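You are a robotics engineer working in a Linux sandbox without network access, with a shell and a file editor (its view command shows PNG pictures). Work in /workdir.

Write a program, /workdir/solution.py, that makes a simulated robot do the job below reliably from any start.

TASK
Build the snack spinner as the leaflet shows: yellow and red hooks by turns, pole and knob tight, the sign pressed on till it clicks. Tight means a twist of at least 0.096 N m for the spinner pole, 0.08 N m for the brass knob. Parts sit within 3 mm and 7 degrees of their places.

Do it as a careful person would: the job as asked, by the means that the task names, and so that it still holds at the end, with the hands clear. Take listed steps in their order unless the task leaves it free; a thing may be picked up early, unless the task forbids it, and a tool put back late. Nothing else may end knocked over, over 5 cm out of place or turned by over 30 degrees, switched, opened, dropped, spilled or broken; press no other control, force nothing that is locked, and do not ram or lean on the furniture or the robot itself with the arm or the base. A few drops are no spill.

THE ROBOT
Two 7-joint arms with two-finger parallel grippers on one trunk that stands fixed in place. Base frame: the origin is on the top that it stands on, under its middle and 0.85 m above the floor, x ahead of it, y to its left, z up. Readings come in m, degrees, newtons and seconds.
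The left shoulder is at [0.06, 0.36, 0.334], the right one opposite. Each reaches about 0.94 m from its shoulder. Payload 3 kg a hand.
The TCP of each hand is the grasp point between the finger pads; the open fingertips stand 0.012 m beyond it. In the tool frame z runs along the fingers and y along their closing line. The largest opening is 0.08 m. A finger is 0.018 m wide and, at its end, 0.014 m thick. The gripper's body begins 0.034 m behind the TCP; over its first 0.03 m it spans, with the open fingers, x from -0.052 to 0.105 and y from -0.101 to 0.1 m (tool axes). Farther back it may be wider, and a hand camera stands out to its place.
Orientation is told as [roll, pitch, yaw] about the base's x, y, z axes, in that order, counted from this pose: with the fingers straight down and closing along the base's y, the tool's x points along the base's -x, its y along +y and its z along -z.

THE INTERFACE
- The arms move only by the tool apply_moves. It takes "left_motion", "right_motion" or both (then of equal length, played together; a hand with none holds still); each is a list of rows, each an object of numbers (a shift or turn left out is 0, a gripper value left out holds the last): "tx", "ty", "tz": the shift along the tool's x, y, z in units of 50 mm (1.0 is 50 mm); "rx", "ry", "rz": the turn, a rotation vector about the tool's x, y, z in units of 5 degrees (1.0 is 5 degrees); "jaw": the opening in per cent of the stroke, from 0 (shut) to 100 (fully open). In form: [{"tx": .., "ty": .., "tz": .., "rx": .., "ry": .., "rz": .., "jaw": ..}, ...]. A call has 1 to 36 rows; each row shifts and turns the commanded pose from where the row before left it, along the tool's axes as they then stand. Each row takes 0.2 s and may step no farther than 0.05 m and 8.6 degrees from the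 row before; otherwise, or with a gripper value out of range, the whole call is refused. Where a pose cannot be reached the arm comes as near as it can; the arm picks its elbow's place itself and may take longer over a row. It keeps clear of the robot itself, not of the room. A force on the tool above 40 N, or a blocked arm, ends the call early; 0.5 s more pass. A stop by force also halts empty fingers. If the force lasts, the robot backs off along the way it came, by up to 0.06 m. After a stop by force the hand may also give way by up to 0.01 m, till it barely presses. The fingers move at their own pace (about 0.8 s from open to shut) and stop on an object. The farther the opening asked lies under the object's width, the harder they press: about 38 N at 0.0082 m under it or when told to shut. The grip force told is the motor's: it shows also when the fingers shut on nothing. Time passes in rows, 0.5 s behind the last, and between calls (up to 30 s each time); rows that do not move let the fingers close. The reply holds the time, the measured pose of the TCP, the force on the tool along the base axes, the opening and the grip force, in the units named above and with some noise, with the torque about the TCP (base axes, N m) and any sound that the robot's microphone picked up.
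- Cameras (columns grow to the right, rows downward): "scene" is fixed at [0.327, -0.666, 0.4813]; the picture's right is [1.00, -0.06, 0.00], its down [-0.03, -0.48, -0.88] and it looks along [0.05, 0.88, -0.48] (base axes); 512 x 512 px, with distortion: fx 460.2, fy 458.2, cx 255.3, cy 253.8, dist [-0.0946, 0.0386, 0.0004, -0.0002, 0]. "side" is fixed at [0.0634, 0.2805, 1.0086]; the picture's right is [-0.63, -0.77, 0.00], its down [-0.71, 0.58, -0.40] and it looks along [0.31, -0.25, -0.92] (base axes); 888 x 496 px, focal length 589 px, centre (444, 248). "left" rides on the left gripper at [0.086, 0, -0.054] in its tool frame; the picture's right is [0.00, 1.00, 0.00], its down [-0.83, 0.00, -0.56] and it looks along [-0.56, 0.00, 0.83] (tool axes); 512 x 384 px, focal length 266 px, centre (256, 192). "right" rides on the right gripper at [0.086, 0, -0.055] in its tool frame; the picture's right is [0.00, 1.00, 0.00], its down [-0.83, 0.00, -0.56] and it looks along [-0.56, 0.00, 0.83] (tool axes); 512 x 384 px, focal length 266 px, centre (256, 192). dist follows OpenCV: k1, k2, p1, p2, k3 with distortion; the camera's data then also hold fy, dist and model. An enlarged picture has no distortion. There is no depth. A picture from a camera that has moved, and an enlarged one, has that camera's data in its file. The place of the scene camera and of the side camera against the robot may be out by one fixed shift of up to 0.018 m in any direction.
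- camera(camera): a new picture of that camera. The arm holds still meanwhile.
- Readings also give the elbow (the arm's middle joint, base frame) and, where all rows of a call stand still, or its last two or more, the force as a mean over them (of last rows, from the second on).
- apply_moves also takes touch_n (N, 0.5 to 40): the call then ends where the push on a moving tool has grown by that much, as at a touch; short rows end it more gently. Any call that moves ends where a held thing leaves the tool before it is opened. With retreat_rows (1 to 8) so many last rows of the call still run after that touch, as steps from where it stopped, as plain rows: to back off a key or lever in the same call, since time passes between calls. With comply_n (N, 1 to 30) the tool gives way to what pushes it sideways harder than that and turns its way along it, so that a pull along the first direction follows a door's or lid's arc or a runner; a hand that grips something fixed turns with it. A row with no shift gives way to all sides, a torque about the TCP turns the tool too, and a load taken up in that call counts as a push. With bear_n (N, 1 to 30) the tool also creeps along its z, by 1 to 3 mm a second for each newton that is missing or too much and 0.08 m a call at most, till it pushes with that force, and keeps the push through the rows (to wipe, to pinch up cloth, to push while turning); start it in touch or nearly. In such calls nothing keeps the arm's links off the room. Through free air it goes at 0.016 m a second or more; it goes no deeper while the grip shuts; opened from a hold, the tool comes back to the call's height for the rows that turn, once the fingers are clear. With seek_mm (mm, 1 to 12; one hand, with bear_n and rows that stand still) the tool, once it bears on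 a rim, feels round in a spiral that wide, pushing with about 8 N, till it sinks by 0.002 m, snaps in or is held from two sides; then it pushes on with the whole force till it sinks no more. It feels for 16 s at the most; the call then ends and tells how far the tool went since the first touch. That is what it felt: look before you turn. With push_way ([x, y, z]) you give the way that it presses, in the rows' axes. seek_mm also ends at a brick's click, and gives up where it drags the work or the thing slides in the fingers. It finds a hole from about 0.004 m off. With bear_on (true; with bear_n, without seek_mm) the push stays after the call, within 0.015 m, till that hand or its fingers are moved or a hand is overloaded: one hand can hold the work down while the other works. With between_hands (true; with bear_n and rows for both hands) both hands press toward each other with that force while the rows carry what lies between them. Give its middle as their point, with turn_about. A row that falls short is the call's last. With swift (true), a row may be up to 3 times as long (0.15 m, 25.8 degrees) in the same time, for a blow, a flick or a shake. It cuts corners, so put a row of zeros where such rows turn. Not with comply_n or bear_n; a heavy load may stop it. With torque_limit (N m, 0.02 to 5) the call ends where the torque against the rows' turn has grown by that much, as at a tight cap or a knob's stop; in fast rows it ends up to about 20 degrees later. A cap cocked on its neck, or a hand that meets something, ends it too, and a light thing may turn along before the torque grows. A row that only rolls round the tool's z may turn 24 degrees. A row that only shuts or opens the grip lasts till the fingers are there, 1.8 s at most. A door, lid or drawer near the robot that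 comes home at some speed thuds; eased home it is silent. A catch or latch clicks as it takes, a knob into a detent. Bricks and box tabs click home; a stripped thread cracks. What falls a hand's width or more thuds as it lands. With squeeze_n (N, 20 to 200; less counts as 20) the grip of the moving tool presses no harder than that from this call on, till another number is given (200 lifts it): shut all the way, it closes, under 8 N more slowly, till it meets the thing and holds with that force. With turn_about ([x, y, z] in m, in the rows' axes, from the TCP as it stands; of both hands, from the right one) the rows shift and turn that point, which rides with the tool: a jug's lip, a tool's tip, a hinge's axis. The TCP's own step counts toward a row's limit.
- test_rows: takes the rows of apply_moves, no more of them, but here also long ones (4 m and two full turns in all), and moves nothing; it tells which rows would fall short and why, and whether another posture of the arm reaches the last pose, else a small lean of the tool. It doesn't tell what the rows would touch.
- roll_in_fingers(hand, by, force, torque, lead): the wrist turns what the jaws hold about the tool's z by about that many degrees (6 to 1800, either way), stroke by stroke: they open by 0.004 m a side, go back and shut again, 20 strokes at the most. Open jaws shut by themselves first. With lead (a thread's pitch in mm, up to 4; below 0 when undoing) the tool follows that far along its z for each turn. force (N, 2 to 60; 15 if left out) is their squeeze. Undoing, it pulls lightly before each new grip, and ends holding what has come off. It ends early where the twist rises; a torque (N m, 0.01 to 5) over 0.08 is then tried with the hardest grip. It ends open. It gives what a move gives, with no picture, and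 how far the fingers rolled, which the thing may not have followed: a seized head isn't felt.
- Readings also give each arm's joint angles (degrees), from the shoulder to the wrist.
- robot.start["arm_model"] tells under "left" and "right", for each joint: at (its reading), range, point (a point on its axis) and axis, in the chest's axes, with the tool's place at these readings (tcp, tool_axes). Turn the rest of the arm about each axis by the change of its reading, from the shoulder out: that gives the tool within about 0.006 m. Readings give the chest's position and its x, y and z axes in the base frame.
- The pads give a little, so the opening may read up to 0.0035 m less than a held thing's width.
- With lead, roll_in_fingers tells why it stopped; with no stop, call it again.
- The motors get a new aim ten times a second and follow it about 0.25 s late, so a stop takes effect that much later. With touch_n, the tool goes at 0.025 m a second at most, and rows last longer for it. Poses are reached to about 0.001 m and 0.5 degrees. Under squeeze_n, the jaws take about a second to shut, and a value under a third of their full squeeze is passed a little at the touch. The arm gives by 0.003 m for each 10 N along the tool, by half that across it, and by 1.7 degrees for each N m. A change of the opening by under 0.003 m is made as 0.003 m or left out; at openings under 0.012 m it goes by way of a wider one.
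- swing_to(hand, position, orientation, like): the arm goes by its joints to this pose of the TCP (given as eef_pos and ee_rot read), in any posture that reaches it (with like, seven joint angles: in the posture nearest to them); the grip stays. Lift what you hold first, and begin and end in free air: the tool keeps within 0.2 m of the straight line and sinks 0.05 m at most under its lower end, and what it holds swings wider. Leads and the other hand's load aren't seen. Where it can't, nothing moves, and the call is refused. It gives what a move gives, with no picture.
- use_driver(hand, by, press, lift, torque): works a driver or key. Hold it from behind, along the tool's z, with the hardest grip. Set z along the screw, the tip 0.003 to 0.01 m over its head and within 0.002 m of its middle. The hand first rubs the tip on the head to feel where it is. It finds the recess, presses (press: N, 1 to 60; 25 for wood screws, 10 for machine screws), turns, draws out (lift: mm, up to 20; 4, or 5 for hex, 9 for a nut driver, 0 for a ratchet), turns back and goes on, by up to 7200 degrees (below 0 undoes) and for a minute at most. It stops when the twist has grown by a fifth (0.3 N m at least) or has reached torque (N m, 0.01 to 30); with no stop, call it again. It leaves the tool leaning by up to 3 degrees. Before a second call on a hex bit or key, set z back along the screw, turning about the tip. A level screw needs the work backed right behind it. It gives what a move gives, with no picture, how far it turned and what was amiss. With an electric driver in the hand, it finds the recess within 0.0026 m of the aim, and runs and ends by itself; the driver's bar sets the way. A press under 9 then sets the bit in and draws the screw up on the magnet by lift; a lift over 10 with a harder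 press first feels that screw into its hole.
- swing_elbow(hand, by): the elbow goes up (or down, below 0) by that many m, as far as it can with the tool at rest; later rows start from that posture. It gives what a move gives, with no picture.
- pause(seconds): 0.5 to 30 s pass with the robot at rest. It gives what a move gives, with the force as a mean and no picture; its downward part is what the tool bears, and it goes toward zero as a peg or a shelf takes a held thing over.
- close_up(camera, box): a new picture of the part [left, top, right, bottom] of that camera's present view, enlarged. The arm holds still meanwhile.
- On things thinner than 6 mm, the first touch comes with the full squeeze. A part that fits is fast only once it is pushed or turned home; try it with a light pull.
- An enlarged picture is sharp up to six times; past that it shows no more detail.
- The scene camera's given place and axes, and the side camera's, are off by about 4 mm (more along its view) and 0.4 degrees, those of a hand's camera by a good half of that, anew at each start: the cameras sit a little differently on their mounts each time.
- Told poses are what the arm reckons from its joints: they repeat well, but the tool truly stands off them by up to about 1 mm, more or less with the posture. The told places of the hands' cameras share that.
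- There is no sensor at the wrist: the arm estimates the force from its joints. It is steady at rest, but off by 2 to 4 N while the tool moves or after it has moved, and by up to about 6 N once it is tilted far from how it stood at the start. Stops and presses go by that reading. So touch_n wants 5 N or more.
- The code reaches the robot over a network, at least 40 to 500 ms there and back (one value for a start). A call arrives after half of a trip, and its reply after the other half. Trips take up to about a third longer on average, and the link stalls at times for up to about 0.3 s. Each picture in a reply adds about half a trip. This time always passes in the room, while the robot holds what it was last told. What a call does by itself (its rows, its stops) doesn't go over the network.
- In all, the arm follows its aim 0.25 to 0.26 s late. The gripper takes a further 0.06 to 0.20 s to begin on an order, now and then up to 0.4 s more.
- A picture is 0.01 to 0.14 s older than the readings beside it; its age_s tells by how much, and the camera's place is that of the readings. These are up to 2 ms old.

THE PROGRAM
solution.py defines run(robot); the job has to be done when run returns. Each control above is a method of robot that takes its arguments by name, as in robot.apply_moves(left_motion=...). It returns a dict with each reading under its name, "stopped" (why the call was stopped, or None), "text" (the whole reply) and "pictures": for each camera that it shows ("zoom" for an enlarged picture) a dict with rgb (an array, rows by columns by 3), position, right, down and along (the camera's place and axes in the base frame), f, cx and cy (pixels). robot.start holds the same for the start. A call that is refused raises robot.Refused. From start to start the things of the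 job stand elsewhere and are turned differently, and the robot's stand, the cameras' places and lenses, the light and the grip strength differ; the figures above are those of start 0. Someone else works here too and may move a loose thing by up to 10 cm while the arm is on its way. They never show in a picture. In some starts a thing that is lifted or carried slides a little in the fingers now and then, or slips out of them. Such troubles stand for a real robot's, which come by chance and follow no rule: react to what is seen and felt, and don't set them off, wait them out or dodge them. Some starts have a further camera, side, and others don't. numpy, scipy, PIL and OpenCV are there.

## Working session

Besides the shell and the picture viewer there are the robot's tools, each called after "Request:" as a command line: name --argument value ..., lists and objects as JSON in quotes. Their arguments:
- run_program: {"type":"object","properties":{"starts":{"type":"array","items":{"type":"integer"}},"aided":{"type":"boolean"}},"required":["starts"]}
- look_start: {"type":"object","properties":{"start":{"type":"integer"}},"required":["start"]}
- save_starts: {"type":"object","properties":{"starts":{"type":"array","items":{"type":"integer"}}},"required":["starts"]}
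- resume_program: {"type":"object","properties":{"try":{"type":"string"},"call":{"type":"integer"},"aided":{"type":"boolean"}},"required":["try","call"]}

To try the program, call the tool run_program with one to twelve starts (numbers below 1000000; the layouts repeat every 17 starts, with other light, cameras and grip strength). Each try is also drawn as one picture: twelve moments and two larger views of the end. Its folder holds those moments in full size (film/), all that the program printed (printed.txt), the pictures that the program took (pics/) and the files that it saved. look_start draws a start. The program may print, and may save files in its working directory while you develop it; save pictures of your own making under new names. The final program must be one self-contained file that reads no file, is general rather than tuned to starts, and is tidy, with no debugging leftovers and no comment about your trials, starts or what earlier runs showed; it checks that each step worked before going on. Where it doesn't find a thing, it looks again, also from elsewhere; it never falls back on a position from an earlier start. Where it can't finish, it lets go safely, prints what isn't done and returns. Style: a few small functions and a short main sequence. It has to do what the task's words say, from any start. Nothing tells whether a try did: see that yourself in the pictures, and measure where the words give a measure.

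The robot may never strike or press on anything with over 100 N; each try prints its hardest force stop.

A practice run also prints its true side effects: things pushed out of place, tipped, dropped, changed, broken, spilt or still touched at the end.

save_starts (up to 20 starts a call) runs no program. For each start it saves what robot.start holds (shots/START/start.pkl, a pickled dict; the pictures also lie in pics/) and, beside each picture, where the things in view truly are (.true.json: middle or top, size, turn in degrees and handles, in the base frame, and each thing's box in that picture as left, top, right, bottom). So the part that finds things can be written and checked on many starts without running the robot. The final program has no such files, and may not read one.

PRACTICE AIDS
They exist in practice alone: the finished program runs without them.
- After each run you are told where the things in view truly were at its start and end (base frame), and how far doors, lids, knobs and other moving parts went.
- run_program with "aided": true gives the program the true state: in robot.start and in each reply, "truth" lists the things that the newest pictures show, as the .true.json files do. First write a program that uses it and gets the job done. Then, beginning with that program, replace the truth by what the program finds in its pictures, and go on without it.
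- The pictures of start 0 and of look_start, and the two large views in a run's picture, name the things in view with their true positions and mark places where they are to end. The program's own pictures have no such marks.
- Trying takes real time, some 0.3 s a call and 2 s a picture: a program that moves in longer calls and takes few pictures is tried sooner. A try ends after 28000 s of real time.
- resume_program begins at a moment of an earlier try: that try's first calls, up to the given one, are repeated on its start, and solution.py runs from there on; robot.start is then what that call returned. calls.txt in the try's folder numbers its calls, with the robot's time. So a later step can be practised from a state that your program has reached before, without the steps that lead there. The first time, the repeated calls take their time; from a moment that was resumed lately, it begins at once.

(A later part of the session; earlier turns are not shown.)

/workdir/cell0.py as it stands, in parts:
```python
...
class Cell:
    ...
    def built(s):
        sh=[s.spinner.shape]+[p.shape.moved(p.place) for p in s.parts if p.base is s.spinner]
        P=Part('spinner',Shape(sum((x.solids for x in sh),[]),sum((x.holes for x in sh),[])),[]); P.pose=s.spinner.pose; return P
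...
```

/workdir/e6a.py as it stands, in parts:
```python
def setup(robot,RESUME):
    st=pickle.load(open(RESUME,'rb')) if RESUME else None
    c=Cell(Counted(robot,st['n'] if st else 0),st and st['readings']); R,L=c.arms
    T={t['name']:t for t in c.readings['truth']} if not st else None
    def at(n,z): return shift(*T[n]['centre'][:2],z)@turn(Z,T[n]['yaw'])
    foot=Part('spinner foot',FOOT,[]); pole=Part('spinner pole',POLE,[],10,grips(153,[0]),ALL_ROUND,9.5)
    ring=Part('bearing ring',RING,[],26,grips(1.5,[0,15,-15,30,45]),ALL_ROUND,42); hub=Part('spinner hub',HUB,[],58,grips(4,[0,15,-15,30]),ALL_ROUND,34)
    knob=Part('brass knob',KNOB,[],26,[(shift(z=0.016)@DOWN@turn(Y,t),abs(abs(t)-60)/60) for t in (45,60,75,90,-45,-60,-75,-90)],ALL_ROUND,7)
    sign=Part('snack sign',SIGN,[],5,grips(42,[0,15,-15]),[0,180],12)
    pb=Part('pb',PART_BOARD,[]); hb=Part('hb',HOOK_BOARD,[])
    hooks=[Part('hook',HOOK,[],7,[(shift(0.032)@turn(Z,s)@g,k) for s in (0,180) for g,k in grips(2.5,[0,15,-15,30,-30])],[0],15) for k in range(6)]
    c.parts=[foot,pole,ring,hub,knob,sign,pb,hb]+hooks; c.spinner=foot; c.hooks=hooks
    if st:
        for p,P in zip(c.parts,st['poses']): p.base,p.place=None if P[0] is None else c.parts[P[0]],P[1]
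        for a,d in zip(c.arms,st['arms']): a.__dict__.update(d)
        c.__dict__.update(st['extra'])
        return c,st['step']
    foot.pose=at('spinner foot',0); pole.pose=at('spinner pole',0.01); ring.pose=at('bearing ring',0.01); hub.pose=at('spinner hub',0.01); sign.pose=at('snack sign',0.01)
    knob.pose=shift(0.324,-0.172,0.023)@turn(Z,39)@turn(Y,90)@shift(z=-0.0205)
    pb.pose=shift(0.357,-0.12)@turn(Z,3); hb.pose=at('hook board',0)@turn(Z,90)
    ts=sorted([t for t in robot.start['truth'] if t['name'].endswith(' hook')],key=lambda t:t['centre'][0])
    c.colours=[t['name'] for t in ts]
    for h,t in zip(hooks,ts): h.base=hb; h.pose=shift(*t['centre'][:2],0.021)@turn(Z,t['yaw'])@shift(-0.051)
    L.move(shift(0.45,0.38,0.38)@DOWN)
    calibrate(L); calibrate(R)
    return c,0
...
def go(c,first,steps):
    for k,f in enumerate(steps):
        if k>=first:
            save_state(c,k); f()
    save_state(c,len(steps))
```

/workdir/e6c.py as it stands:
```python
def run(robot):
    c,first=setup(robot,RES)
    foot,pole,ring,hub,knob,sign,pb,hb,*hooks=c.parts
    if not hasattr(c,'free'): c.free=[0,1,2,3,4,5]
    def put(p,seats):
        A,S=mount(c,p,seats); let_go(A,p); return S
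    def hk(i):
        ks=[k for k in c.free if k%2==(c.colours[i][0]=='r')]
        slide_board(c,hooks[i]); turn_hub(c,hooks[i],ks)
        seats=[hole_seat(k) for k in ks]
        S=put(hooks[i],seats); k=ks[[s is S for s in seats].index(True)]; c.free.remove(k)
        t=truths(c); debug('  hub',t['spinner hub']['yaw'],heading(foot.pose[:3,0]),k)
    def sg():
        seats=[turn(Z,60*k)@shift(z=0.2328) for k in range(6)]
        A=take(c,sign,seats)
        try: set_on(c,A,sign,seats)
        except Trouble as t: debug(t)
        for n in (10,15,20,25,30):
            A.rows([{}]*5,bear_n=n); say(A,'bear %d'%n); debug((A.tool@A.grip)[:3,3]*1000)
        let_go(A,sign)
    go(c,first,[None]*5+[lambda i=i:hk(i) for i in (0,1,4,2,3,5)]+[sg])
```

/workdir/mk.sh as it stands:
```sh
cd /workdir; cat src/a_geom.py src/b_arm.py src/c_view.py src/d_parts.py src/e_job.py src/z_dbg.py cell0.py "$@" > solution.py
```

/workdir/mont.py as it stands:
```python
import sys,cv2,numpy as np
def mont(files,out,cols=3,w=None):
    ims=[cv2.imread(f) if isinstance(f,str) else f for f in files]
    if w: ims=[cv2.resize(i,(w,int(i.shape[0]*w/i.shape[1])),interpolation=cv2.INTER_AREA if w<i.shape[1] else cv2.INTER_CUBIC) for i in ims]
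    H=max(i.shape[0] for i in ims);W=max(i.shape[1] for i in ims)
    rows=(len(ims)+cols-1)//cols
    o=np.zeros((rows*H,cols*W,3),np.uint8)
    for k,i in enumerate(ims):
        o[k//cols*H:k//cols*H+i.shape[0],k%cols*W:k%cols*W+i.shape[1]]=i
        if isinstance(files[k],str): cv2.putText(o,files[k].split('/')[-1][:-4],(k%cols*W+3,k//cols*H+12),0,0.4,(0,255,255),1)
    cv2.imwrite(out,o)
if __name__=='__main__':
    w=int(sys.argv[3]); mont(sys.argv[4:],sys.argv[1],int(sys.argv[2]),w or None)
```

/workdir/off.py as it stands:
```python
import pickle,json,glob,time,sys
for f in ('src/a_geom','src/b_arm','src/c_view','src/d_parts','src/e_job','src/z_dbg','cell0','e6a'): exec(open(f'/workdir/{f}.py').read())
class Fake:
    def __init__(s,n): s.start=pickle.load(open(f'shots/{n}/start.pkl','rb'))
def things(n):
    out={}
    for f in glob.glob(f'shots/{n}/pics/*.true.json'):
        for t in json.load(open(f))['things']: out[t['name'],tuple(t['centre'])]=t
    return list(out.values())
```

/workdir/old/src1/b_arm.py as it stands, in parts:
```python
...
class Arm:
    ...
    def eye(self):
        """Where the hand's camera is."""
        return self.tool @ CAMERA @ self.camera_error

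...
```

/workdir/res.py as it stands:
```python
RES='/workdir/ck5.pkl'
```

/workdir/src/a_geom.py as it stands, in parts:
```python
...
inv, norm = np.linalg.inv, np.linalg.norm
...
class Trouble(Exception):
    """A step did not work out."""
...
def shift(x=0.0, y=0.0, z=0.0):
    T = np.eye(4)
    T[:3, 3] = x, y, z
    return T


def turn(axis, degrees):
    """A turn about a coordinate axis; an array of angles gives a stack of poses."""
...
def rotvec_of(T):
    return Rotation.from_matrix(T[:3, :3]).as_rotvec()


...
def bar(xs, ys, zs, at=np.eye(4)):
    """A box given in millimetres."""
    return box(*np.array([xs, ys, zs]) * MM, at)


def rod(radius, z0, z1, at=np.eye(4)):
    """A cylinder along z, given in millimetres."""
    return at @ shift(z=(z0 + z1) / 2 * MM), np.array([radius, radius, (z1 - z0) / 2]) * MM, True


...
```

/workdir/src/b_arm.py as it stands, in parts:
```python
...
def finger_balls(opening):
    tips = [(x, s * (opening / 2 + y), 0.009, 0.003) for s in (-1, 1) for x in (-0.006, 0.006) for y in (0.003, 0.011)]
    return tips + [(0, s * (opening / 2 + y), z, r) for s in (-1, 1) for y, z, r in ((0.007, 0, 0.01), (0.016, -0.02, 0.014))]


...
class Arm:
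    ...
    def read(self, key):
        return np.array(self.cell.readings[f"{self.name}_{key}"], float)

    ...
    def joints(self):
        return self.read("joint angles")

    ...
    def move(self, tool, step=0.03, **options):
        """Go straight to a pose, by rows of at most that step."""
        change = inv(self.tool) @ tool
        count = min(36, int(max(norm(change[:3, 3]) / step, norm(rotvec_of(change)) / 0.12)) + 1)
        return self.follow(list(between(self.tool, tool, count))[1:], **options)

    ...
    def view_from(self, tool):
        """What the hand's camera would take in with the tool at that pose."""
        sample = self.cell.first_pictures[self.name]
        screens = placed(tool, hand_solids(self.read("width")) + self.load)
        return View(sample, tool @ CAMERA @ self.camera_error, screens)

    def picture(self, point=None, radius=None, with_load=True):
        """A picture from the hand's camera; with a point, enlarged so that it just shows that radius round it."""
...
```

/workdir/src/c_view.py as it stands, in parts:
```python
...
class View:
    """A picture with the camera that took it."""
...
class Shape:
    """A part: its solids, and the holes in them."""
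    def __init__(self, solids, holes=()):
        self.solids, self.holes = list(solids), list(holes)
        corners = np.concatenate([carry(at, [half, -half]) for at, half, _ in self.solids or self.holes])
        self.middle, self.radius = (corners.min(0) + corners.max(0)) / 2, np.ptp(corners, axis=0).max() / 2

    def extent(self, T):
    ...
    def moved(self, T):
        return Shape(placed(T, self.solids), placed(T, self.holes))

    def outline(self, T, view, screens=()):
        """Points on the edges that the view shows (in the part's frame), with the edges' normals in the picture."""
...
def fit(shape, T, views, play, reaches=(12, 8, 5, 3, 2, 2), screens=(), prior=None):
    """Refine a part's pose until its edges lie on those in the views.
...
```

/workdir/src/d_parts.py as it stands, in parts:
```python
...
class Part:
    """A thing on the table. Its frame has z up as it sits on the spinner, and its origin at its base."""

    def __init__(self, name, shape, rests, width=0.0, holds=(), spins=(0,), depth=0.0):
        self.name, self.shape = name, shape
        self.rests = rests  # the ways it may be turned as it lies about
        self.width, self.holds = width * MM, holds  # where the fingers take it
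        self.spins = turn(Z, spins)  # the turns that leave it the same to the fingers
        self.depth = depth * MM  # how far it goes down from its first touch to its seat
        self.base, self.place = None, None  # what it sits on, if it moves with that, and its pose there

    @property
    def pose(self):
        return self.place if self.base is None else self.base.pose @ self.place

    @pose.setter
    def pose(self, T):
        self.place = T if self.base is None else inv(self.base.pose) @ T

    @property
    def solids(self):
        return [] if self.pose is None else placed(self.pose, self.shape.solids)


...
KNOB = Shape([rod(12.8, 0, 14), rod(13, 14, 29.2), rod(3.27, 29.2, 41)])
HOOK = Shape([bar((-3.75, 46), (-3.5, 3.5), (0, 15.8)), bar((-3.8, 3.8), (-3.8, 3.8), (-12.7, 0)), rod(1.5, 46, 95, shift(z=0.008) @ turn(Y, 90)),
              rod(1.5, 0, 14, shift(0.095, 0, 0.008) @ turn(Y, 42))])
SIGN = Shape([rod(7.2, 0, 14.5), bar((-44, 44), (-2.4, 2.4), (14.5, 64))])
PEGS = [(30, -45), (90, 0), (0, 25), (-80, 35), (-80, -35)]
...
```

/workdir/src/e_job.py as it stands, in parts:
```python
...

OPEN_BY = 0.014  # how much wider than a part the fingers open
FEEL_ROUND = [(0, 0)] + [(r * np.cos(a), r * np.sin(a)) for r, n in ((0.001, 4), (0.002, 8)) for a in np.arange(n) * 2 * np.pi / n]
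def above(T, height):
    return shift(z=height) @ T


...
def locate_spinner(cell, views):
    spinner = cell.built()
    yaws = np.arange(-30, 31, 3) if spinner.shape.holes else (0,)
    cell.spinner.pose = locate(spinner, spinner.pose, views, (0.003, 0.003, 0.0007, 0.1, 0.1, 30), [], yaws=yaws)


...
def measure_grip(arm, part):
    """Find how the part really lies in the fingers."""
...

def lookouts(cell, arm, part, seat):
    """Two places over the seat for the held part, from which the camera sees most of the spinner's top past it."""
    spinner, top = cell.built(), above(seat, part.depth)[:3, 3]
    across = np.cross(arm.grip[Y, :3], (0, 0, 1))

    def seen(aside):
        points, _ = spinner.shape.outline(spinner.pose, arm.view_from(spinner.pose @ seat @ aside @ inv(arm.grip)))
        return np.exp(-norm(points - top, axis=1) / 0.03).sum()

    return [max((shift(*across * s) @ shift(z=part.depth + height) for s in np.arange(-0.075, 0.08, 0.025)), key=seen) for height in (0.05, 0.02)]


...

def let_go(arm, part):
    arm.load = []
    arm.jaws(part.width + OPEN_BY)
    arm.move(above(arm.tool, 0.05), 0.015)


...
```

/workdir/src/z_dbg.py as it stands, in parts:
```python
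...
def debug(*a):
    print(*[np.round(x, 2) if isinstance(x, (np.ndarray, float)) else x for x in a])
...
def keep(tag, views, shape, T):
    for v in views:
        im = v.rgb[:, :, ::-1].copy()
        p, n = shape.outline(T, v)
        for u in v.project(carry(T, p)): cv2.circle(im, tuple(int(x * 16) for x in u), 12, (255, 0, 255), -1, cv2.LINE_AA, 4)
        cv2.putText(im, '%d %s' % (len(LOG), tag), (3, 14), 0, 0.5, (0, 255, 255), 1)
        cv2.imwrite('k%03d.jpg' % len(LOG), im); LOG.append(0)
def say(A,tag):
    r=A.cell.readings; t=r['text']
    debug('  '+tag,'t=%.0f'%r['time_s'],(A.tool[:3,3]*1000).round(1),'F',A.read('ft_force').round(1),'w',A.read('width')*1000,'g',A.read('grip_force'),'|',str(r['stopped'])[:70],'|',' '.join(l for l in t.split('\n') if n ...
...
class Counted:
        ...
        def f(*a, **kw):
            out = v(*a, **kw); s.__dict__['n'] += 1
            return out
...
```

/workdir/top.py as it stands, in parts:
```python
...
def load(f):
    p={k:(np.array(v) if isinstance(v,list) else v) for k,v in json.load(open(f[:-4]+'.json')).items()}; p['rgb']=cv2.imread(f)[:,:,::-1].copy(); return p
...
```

View /tmp/m.png

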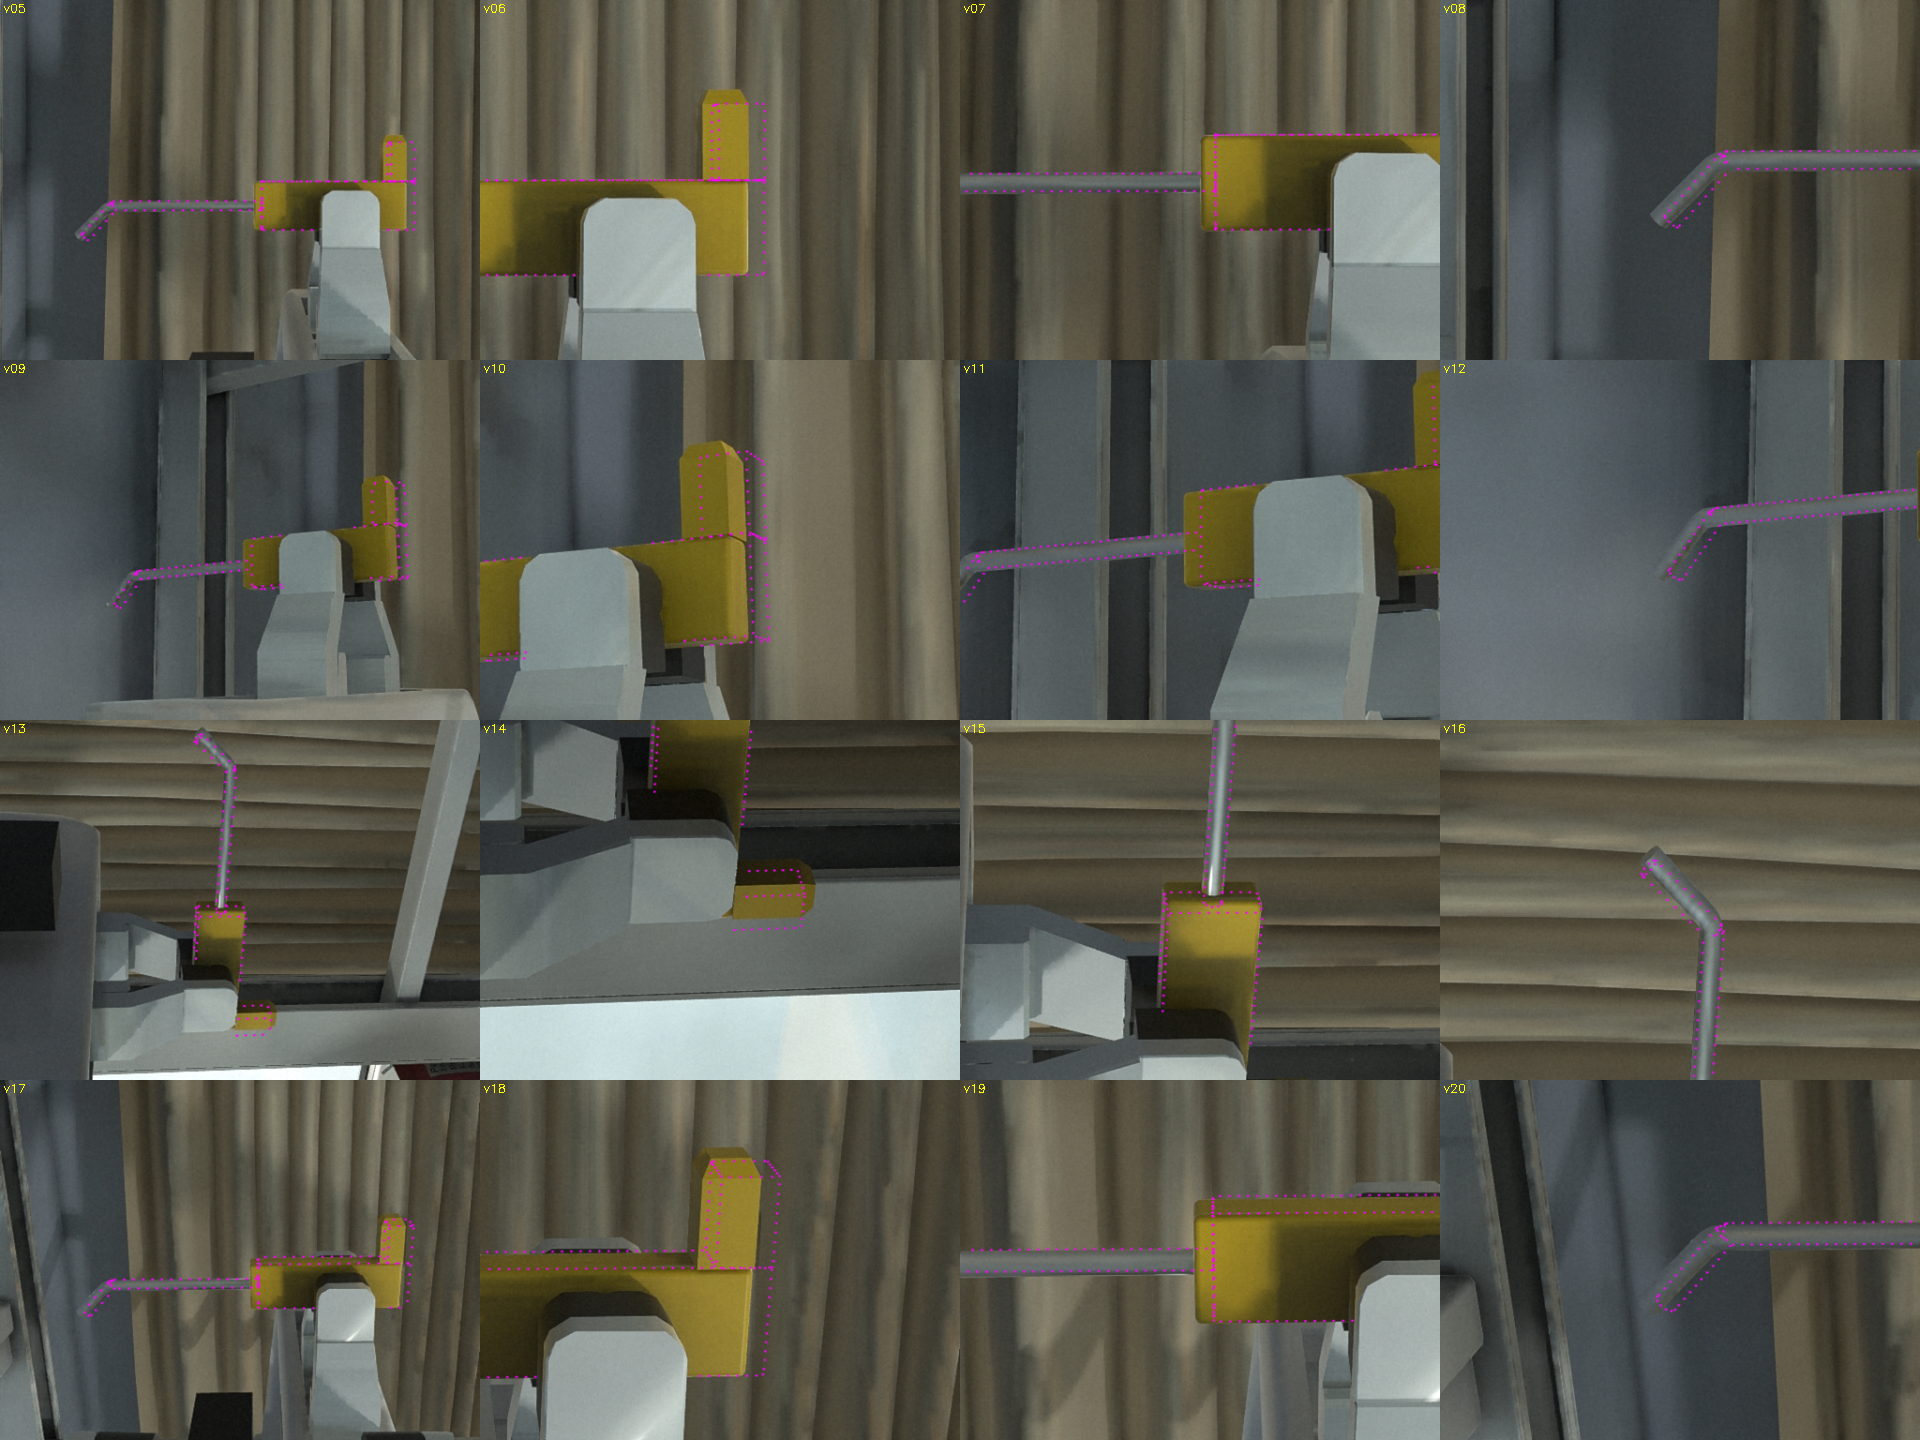

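```bash
cd /workdir && cat > t.py <<'EOF'
exec(open('off.py').read())
V=pickle.load(open('runs/037_start3/views.pkl','rb'))
vs=[View(p,eye,scr) for tag,p,eye,scr,T,tool in V]
def hook(w=3.8,r=-3.7,f=46,top=15.8):
    return Shape([bar((r, f), (-w, w), (0, top)), bar((-3.8, 3.8), (-3.8, 3.8), (-12.6, 0)), bar((-2.6,2.6),(-2.6,2.6),(-15,-14.5)), rod(1.5, 46, 94, shift(z=0.008) @ turn(Y, 90)),
              rod(1.5, 0, 14.1, shift(0.094, 0, 0.008) @ turn(Y, 45))])
for name,H in [('old',HOOK)]+[(w,hook(w)) for w in (3.6,3.7,3.8,3.9)]:
    T0=V[0][4]; Tb,q=fit(H,T0,vs[:1],(0.003,0.003,0.00005,0.1,0.1,3),(5,3,2,2)); 
    out=[name,'board',round(q,2),((inv(T0)@Tb)[:3,3]*1000).round(2)]
    Tb,q=fit(H,T0,vs[:1],(0.003,0.003,0.003,0.1,0.1,3),(5,3,2,2,2,2)); out+=[((inv(T0)@Tb)[:3,3]*1000).round(2)]
    T=V[1][4]; tool=V[1][5]; sh=H.moved(inv(tool)@T)
    for sel in ([1],[1,2],[1,2,3]):
        S,q=fit(sh,tool,[vs[i] for i in sel],(0.003,0.0003,0.003,0.5,4,1),(8,5,3,2,2,2))
        D=inv(T)@S@inv(tool)@T; out+=[round(q,2),(D[:3,3]*1000).round(1),np.degrees(rotvec_of(D)).round(1)]
    print(*out)
    S,q=fit(H,shift(0.002)@T,vs[5:],(0.003,0.003,0.003,2,2,2),(12,8,5,3,2,2)); D=inv(T)@S; print('   side',q,(D[:3,3]*1000).round(1),np.degrees(rotvec_of(D)).round(1))
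H=hook(); S,q=fit(H.moved(inv(tool)@T),tool,vs[1:3],(0.003,0.0003,0.003,0.5,4,1),(8,5,3,2,2,2))
import os; os.chdir('/tmp'); keep('a',vs[1:4],H,S@inv(tool)@T); keep('b',vs[1:4],H,T)
EOF
python3 t.py; python3 mont.py /tmp/m.png 3 600 /tmp/k00[0-5].jpg
```

```text
old board 0.65 [-0.    0.05  0.  ] [-0.01  0.05  0.02] 0.79 [-1.7 -0.2  2.3] [-0.1  1.8 -0.2] 0.72 [-1.8 -0.3  2.6] [ 0.1  1.3 -0.1] 0.64 [-1.5 -0.2  2.2] [ 0.2  1.8 -0. ]
   side 0.5663949703005374 [ 2.6 -0.1 -0.1] [ 0.  -0.4  0.5]
3.6 board 0.66 [ 0.1  -0.07  0.  ] [-0.34 -0.15  0.65] 0.81 [-1.6 -0.2  2.2] [-0.1  1.7 -0.2] 0.77 [-2.4 -0.2  3.3] [-0.2  0.3 -0.3] 0.65 [-1.3 -0.2  2. ] [ 0.   1.6 -0.1]
   side 0.5753117903488426 [ 2.6 -0.2 -0.1] [-0.1 -0.4  0.7]
3.7 board 0.71 [ 0.04 -0.43  0.  ] [-0.5  -0.43  0.81] 0.82 [-1.4 -0.2  2. ] [-0.1  1.6 -0.2] 0.8 [-1.4 -0.2  2.2] [-0.3  1.7 -0.2] 0.67 [-1.4 -0.2  2.1] [-0.2  1.7 -0.2]
   side 0.5747927116221114 [ 2.5 -0.1 -0.1] [-0.2 -0.4  0.7]
3.8 board 0.75 [ 0.08 -0.41  0.  ] [-0.44 -0.42  0.75] 0.81 [-0.9 -0.1  1.5] [-0.1  1.2 -0.2] 0.81 [-0.7 -0.2  1.4] [-0.3  1.7 -0.2] 0.68 [-0.2 -0.1  1. ] [-0.3  0.8 -0.2]
   side 0.5749599223360423 [ 2.5 -0.  -0.1] [-0.3 -0.4  0.7]
3.9 board 0.77 [ 0.09 -0.39  0.  ] [-0.37 -0.4   0.67] 0.79 [ 0.2 -0.1  0.3] [-0.1  0.2 -0.3] 0.76 [ 0.8 -0.1 -0.1] [-0.2  0.9 -0.2] 0.66 [ 1.  -0.1 -0.3] [-0.4 -0.2 -0.2]
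   side 0.5747949953988177 [ 2.5 -0.  -0.1] [-0.3 -0.4  0.6]
```

View /tmp/m.png

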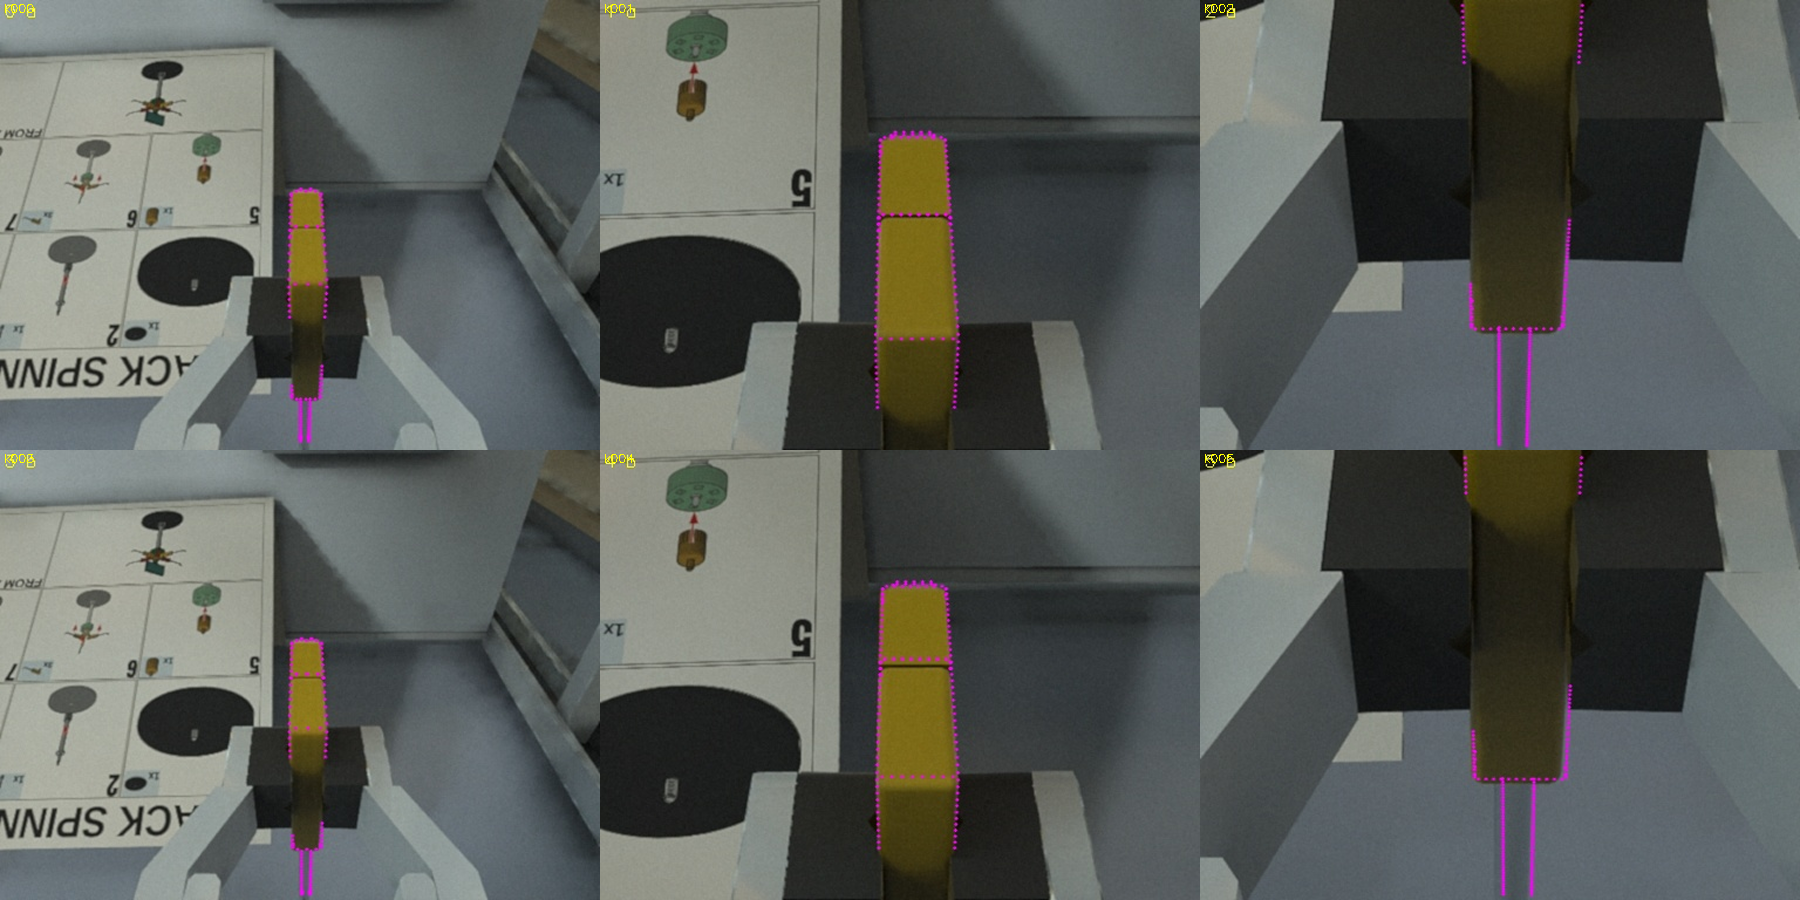

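```bash
cd /workdir && python3 - <<'EOF'
import re
p='src/d_parts.py'; s=open(p).read()
a=s.index('HOOK = Shape'); b=s.index('SIGN = Shape')
s=s[:a]+'''HOOK = Shape([bar((-3.7, 46), (-3.9, 3.9), (0, 15.8)), bar((-3.8, 3.8), (-3.8, 3.8), (-12.6, 0)), bar((-2.6, 2.6), (-2.6, 2.6), (-15, -14.5)),
              rod(1.5, 46, 94, shift(z=0.008) @ turn(Y, 90)), rod(1.5, 0, 14.1, shift(0.094, 0, 0.008) @ turn(Y, 45))])
'''+s[b:]
open(p,'w').write(s)
p='src/c_view.py'; s=open(p).read()
s=s.replace('''        self.middle, self.radius = (corners.min(0) + corners.max(0)) / 2, np.ptp(corners, axis=0).max() / 2
''','''        self.low, self.high = corners.min(0), corners.max(0)
        self.middle, self.radius = (self.low + self.high) / 2, (self.high - self.low).max() / 2
''')
open(p,'w').write(s)
p='src/e_job.py'; s=open(p).read()
a=s.index('def lookouts'); b=s.index('def let_go')
s=s[:a]+'''def way_down(cell, arm, part, seat):
    """Places over the seat for the held part: two from which the camera sees past it, then straight down."""
    spinner, touch = cell.built(), above(seat, part.depth)[:3, 3]
    clear = spinner.shape.high[Z] - seat[Z, 3] - part.shape.low[Z] + 0.012
    across = np.cross(arm.grip[Y, :3], (0, 0, 1))

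    def seen(aside):
        points, _ = spinner.shape.outline(spinner.pose, arm.view_from(spinner.pose @ seat @ aside @ inv(arm.grip)))
        return np.exp(-norm(points - touch, axis=1) / 0.03).sum()

    lookouts = [max((shift(*across * s) @ shift(z=z) for s in np.arange(-0.075, 0.08, 0.025)), key=seen) for z in (clear + 0.03, clear)]
    return lookouts + [shift(z=clear), shift(z=part.depth + 0.008)]


def set_on(cell, arm, part, seats, then=()):
    """Lower the held part on to one of the seats, which are given in the spinner's frame."""
    def tool(seat):
        return cell.spinner.pose @ seat @ inv(arm.grip)

    fingers = finger_balls(part.width) + finger_balls(part.width + OPEN_BY)
    stops = way_down(cell, arm, part, seats[0])
    seat = seats[arm.go([[tool(S @ T) for T in [*stops, np.eye(4), *then]] for S in seats], fingers=fingers)]
    debug("  at", arm.joints.round(), stops[0][:3, 3] * 1000, stops[1][:3, 3] * 1000)
    measure_grip(arm, part)
    views = []
    for k, T in enumerate(stops):
        arm.move(tool(seat @ T))
        views.append(arm.picture(above(cell.spinner.pose @ seat, part.depth)[:3, 3], 0.04))
        if k in (1, 3):
            locate_spinner(cell, views)
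    for x, y in FEEL_ROUND:
        if lower(arm, shift(x, y) @ cell.spinner.pose @ seat, part.depth):
            part.base, part.place = cell.spinner, seat
            return seat
        arm.move(above(arm.tool, 0.005))
    raise Trouble(f"the {part.name} does not go on to the spinner")


def lower(arm, seat, depth):
    """Steer the held part down until it meets something; tell whether that is the seat."""
    free, log = arm.push, []
    while True:
        x, y, z = (seat - arm.tool @ arm.grip)[:3, 3]; log.append((x * 1000, y * 1000, z * 1000, arm.push - free))
        if arm.push - free > 7 or z > 0.005:
            break
        steer = 0.8 * (-z > depth - 0.001)
        arm.move(shift(steer * x, steer * y, -0.003 if 0.004 < -z < depth - 0.004 else -0.0015) @ arm.tool)
    debug("   ", " ".join("%.1f,%.1f,%.1f(%.0f)" % tuple(e) for e in log))
    arm.move(above(arm.tool, (arm.push - free) * GIVE)); say(arm, "down")
    return -z < 0.004


'''+s[b:]
s=s.replace('OPEN_BY = 0.014','GIVE = 0.0003  # how far the arm gives for each newton\nOPEN_BY = 0.014')
open(p,'w').write(s)
p='src/b_arm.py'; s=open(p).read()
s=s.replace('''    @property
    def other(self):''','''    @property
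    def push(self):
        """The upward force on the tool."""
        return self.read("ft_force")[Z]

    @property
    def other(self):''')
open(p,'w').write(s)
s=open('e6a.py').read()
s=s.replace("HOOK,[],7,[(shift(0.032)","HOOK,[],7.8,[(shift(0.017)")
open('e6a.py','w').write(s)
EOF
sh mk.sh e6a.py res.py e6c.py
```

```text
(no output)
```

Request:
resume_program --try "027_start3" --call 424 --aided true

```text
start 3: the program crashed; ended at 683 s after 141 calls; force stops 0; side effects: spinner hook1 is still touched; picture: runs/038_start3/film.png
truly, at the start (base frame, m): spinner foot middle [0.274, 0.104, 0.018], turned -131.0 degrees; bearing ring middle [0.259, -0.153, 0.014], turned 135.0 degrees; spinner hub middle [0.356, -0.095, 0.021], turned -87.0 degrees; yellow hook middle [0.245, 0.354, 0.023], turned -90.0 degrees; yellow hook middle [0.285, 0.354, 0.023], turned -90.0 degrees; red hook middle [0.325, 0.354, 0.023], turned -90.0 degrees; red hook middle [0.365, 0.354, 0.023], turned -90.0 degrees; yellow hook middle [0.405, 0.354, 0.023], turned -90.0 degrees; red hook middle [0.445, 0.354, 0.023], turned -90.0 degrees; spinner pole middle [0.389, -0.163, 0.106], turned -87.0 degrees; brass knob middle [0.325, -0.174, 0.023], turned 39.0 degrees; snack sign middle [0.447, -0.116, 0.042], turned -87.0 degrees; spinner leaflet middle [0.62, 0.066, 0.133], turned -88.0 degrees; right curtain middle [0.176, 0.723, 0.359], slid to 0.6446 (shut 0.0, open 0.806); hook board middle [0.345, 0.35, 0.011], turned -90.0 degrees; bean packet middle [0.18, 0.59, 0.06], turned -90.0 degrees
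truly, at the end (base frame, m): spinner foot middle [0.274, 0.104, 0.018], turned -132.0 degrees; bearing ring middle [0.274, 0.104, 0.176], turned -129.0 degrees; spinner hub middle [0.274, 0.104, 0.191], turned -69.0 degrees; yellow hook middle [0.299, 0.031, 0.221], turned -71.0 degrees; yellow hook middle [0.308, 0.361, 0.023], turned -93.0 degrees; red hook middle [0.348, 0.36, 0.023], turned -93.0 degrees; red hook middle [0.388, 0.358, 0.023], turned -93.0 degrees; yellow hook middle [0.428, 0.356, 0.023], turned -93.0 degrees; red hook middle [0.476, 0.354, 0.023], turned -85.0 degrees; spinner pole middle [0.274, 0.104, 0.118], turned 63.0 degrees; brass knob middle [0.274, 0.104, 0.224], turned -24.0 degrees; snack sign middle [0.449, -0.117, 0.042], turned -86.0 degrees; pole board middle [0.36, -0.123, 0.011], turned -86.0 degrees; spinner leaflet middle [0.62, 0.066, 0.133], turned -88.0 degrees; hook board middle [0.369, 0.355, 0.011], turned -93.0 degrees; crown cap middle [0.392, -0.351, 0.273], turned -76.0 degrees
truly, parts that move: right curtain slides from 0 (shut) to 806 (open) mm: 644.6 at the start, 644.6 to 644.6 on the way, 644.6 at the end
4,-12.8(2) -0.6,0.3,-12.4(4) -0.7,0.3,-12.5(7) -0.7,0.1,-12.4(9)
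  down t=647 [291.6  60.2 238.6] F [-1.2 -1.9  4.6] w 6.8 g 29.0 | None | 
    -1.6,0.7,-15.2(0) -0.2,0.2,-14.0(0) -0.3,0.1,-13.0(1) -0.5,-0.1,-12.4(5) -0.5,-0.2,-12.4(7)
  down t=652 [289.9  61.1 238.6] F [ 0.6 -0.1  3.6] w 6.8 g 29.1 | None | 
    -1.7,-0.3,-16.8(0) 0.1,0.3,-14.9(1) -0.1,0.0,-13.4(0) -0.4,-0.1,-12.5(1) -0.6,-0.2,-12.4(5) -0.8,-0.3,-12.4(7)
  down t=658 [288.4  60.7 238.6] F [ 0.7 -0.7  3.2] w 6.8 g 29.2 | None | 
    -0.6,-1.6,-16.2(0) -0.5,-0.7,-14.2(1) -0.1,0.2,-13.2(-0) -0.3,0.4,-12.5(1) -0.3,0.4,-12.4(4) -0.6,0.2,-12.4(8)
  down t=664 [287.6  58.6 238.5] F [ 1.  -0.7  3.5] w 6.8 g 29.1 | None | 
    0.6,-1.1,-15.1(0) 0.5,-1.3,-14.6(0) 0.1,0.0,-13.5(0) -0.4,-0.1,-12.2(4) -0.5,0.2,-12.2(5) -0.7,0.1,-12.1(8)
  down t=670 [288.8  56.8 238.4] F [0.  2.3 2.2] w 6.8 g 29.1 | None | 
    1.0,0.4,-15.2(0) 0.9,-0.7,-14.2(1) -0.8,-0.0,-13.0(-0) -0.8,-0.2,-12.2(3) -0.8,0.0,-12.2(3) -1.1,-0.2,-12.2(8)
  down t=676 [290.1  56.8 238.3] F [1.3 0.8 3. ] w 6.8 g 28.9 | None | 
    0.6,0.6,-15.1(0) 0.7,0.7,-13.9(-1) 0.3,0.6,-12.4(-1) 0.3,0.6,-12.2(1) 0.1,0.6,-12.1(5) -0.1,0.4,-12.0(8)
  down t=682 [291.   57.  238.1] F [0.6 0.6 4.4] w 6.8 g 29.4 | None | 
Traceback (most recent call last):
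  File "solution.py", line 1012, in run
    go(c,first,[None]*5+[lambda i=i:hk(i) for i in (0,1,4,2,3,5)]+[sg])
    ~~^^^^^^^^^^^^^^^^^^^^^^^^^^^^^^^^^^^^^^^^^^^^^^^^^^^^^^^^^^^^^^^^^
  File "solution.py", line 989, in go
    save_state(c,k); f()
                     ~^^
  File "solution.py", line 1012, in <lambda>
    go(c,first,[None]*5+[lambda i=i:hk(i) for i in (0,1,4,2,3,5)]+[sg])
                                    ~~^^^
  File "solution.py", line 1002, in hk
    S=put(hooks[i],seats); k=ks[[s is S for s in seats].index(True)]; c.free.remove(k)
  File "solution.py", line 997, in put
    A,S=mount(c,p,seats); let_go(A,p); return S
        ~~~~~^^^^^^^^^^^
  File "solution.py", line 985, in mount
    A=take(c,part,seats); return A,set_on(c,A,part,seats,then)
                                   ~~~~~~^^^^^^^^^^^^^^^^^^^^^
  File "solution.py", line 807, in set_on
    raise Trouble(f"the {part.name} does not go on to the spinner")
<run_path>.Trouble: the hook does not go on to the spinner
```

```bash
cd /workdir && cut -c1-260 runs/038_start3/printed.txt | head -28; python3 mont.py /tmp/m.png 4 480 runs/038_start3/k0*.jpg
```

```text
== checkpoint 5 call 424 t 537.8
slide {np.float64(0.0): np.float64(99.0), np.float64(0.01): np.float64(101.4), np.float64(0.02): np.float64(101.8), np.float64(0.03): np.float64(5.942307604574396), np.float64(0.04): np.float64(6.134205733608029)}
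refused right [ 13. -32.  19. 128.   2.  69.  -8.] [  0. -60.   0. 125.   0.  85. -45.]
grip hook left 1.6 tilt 0.0 [ 22.   7. -24. 158.  10.  16.  79.]
  locate hook 0.85 [444.65 404.14  21.13] [ 0.86 -0.35  0.13] [ 0.3 -0.1 -0.3]
  guided t=558 [473.6 386.9  34.9] F [-4.7  1.9  0.8] w 12.5 g 1.3 | None | 
hub [4.54 4.53 4.83 4.73 4.75 4.74 4.76 4.82 4.9  4.7  4.52 4.47] [0, 2, 4] 0
refused left [ 10. -25. -10. 139.   7.  52.  16.] [  0. -60.   0. 125.   0.  85. -45.]
grip hook right 4.54 tilt 15.0 [ 68.  53.   7.  80.  -2.  34. -17.]
  locate hook 0.51 [271.15 408.03  21.3 ] [-3.03 -3.85  0.3 ] [ 0.  -0.3 -1.5]
  shut t=586 [270.9 390.4  38.6] F [ 0.1  0.7 -0.9] w 6.8 g 29.4 | None | 
  at [ 50.  -9.  14. 134.  18.  45. -57.] [-50.    0.   99.6] [-75.    0.   69.6]
  held hook 0.67 [-8.03 -0.1   9.9 ] [ 0.  -1.2 -0.1] [0.47 0.67 0.56 0.52 0.56]
  locate spinner 0.54 [274.88 103.67   0.26] [ 0.71  0.29 -0.79] [-0.1 -0.  -0.3]
  locate spinner 0.6 [274.86 103.43   0.13] [ 0.22 -0.09 -0.12] [-0.1 -0.  -0. ]
    0.4,-0.4,-22.5(0) 0.2,-0.4,-21.4(1) 0.1,-0.4,-20.0(0) 0.2,0.8,-18.8(0) 0.0,-0.5,-16.3(1) 0.0,-0.3,-15.3(1) 0.4,0.7,-13.8(1) 0.1,0.5,-12.8(2) -0.0,0.5,-12.5(5) -0.3,0.4,-12.6(7)
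  down t=611 [289.7  58.5 238.8] F [-0.5  0.1  3.1] w 6.8 g 29.0 | None | 
    0.8,0.7,-16.6(0) 0.6,0.0,-14.5(-1) -0.3,0.4,-13.4(0) -0.7,0.2,-12.9(2) -0.9,0.2,-12.7(5) -0.8,-0.1,-12.8(9)
  down t=617 [290.8  59.  238.9] F [1.7 0.2 2.1] w 6.8 g 28.8 | None | 
    -1.7,0.8,-16.6(0) -0.2,0.5,-14.7(-0) 0.8,-0.0,-13.0(-1) 0.5,-0.1,-12.4(1) 0.3,-0.1,-12.3(4) 0.0,0.1,-12.3(8)
  down t=623 [289.5  59.8 238.5] F [0.5 0.2 1.6] w 6.8 g 28.9 | None | 
    -1.0,-1.1,-16.6(0) 0.1,-0.1,-14.4(0) -0.5,-0.0,-13.7(0) -0.5,-0.2,-12.4(3) -0.6,-0.2,-12.4(6) -0.8,-0.2,-12.4(8)
  down t=629 [289.   59.1 238.6] F [0.1 0.7 3.2] w 6.8 g 28.7 | None | 
    0.7,-0.7,-15.5(0) 0.6,-0.8,-14.4(-1) -0.4,0.2,-13.2(-1) -0.2,0.1,-12.5(2) -0.4,0.0,-12.4(4) -0.9,-0.2,-12.3(8)
  down t=635 [290.   57.9 238.5] F [ 0.8 -0.2  4. ] w 6.8 g 29.1 | None | 
    1.4,1.1,-15.2(0) 1.0,0.0,-14.0(0) -0.3,0.6,-12.9(0) -0.6,0.4,-12.5(4) -0.5,0.2,-12.5(6) -1.1,-0.1,-12.2(9)
  down t=641 [291.7  58.4 238.3] F [1.4 0.5 4.5] w 6.8 g 28.9 | None | 
    -1.2,2.0,-15.2(0) 0.1,0.2,-13.9(-0) -0.2,0.4,-12.8(2) -0.6,0.3,-12.4(4) -0.7,0.3,-12.5(7) -0.7,0.1,-12.4(9)
```

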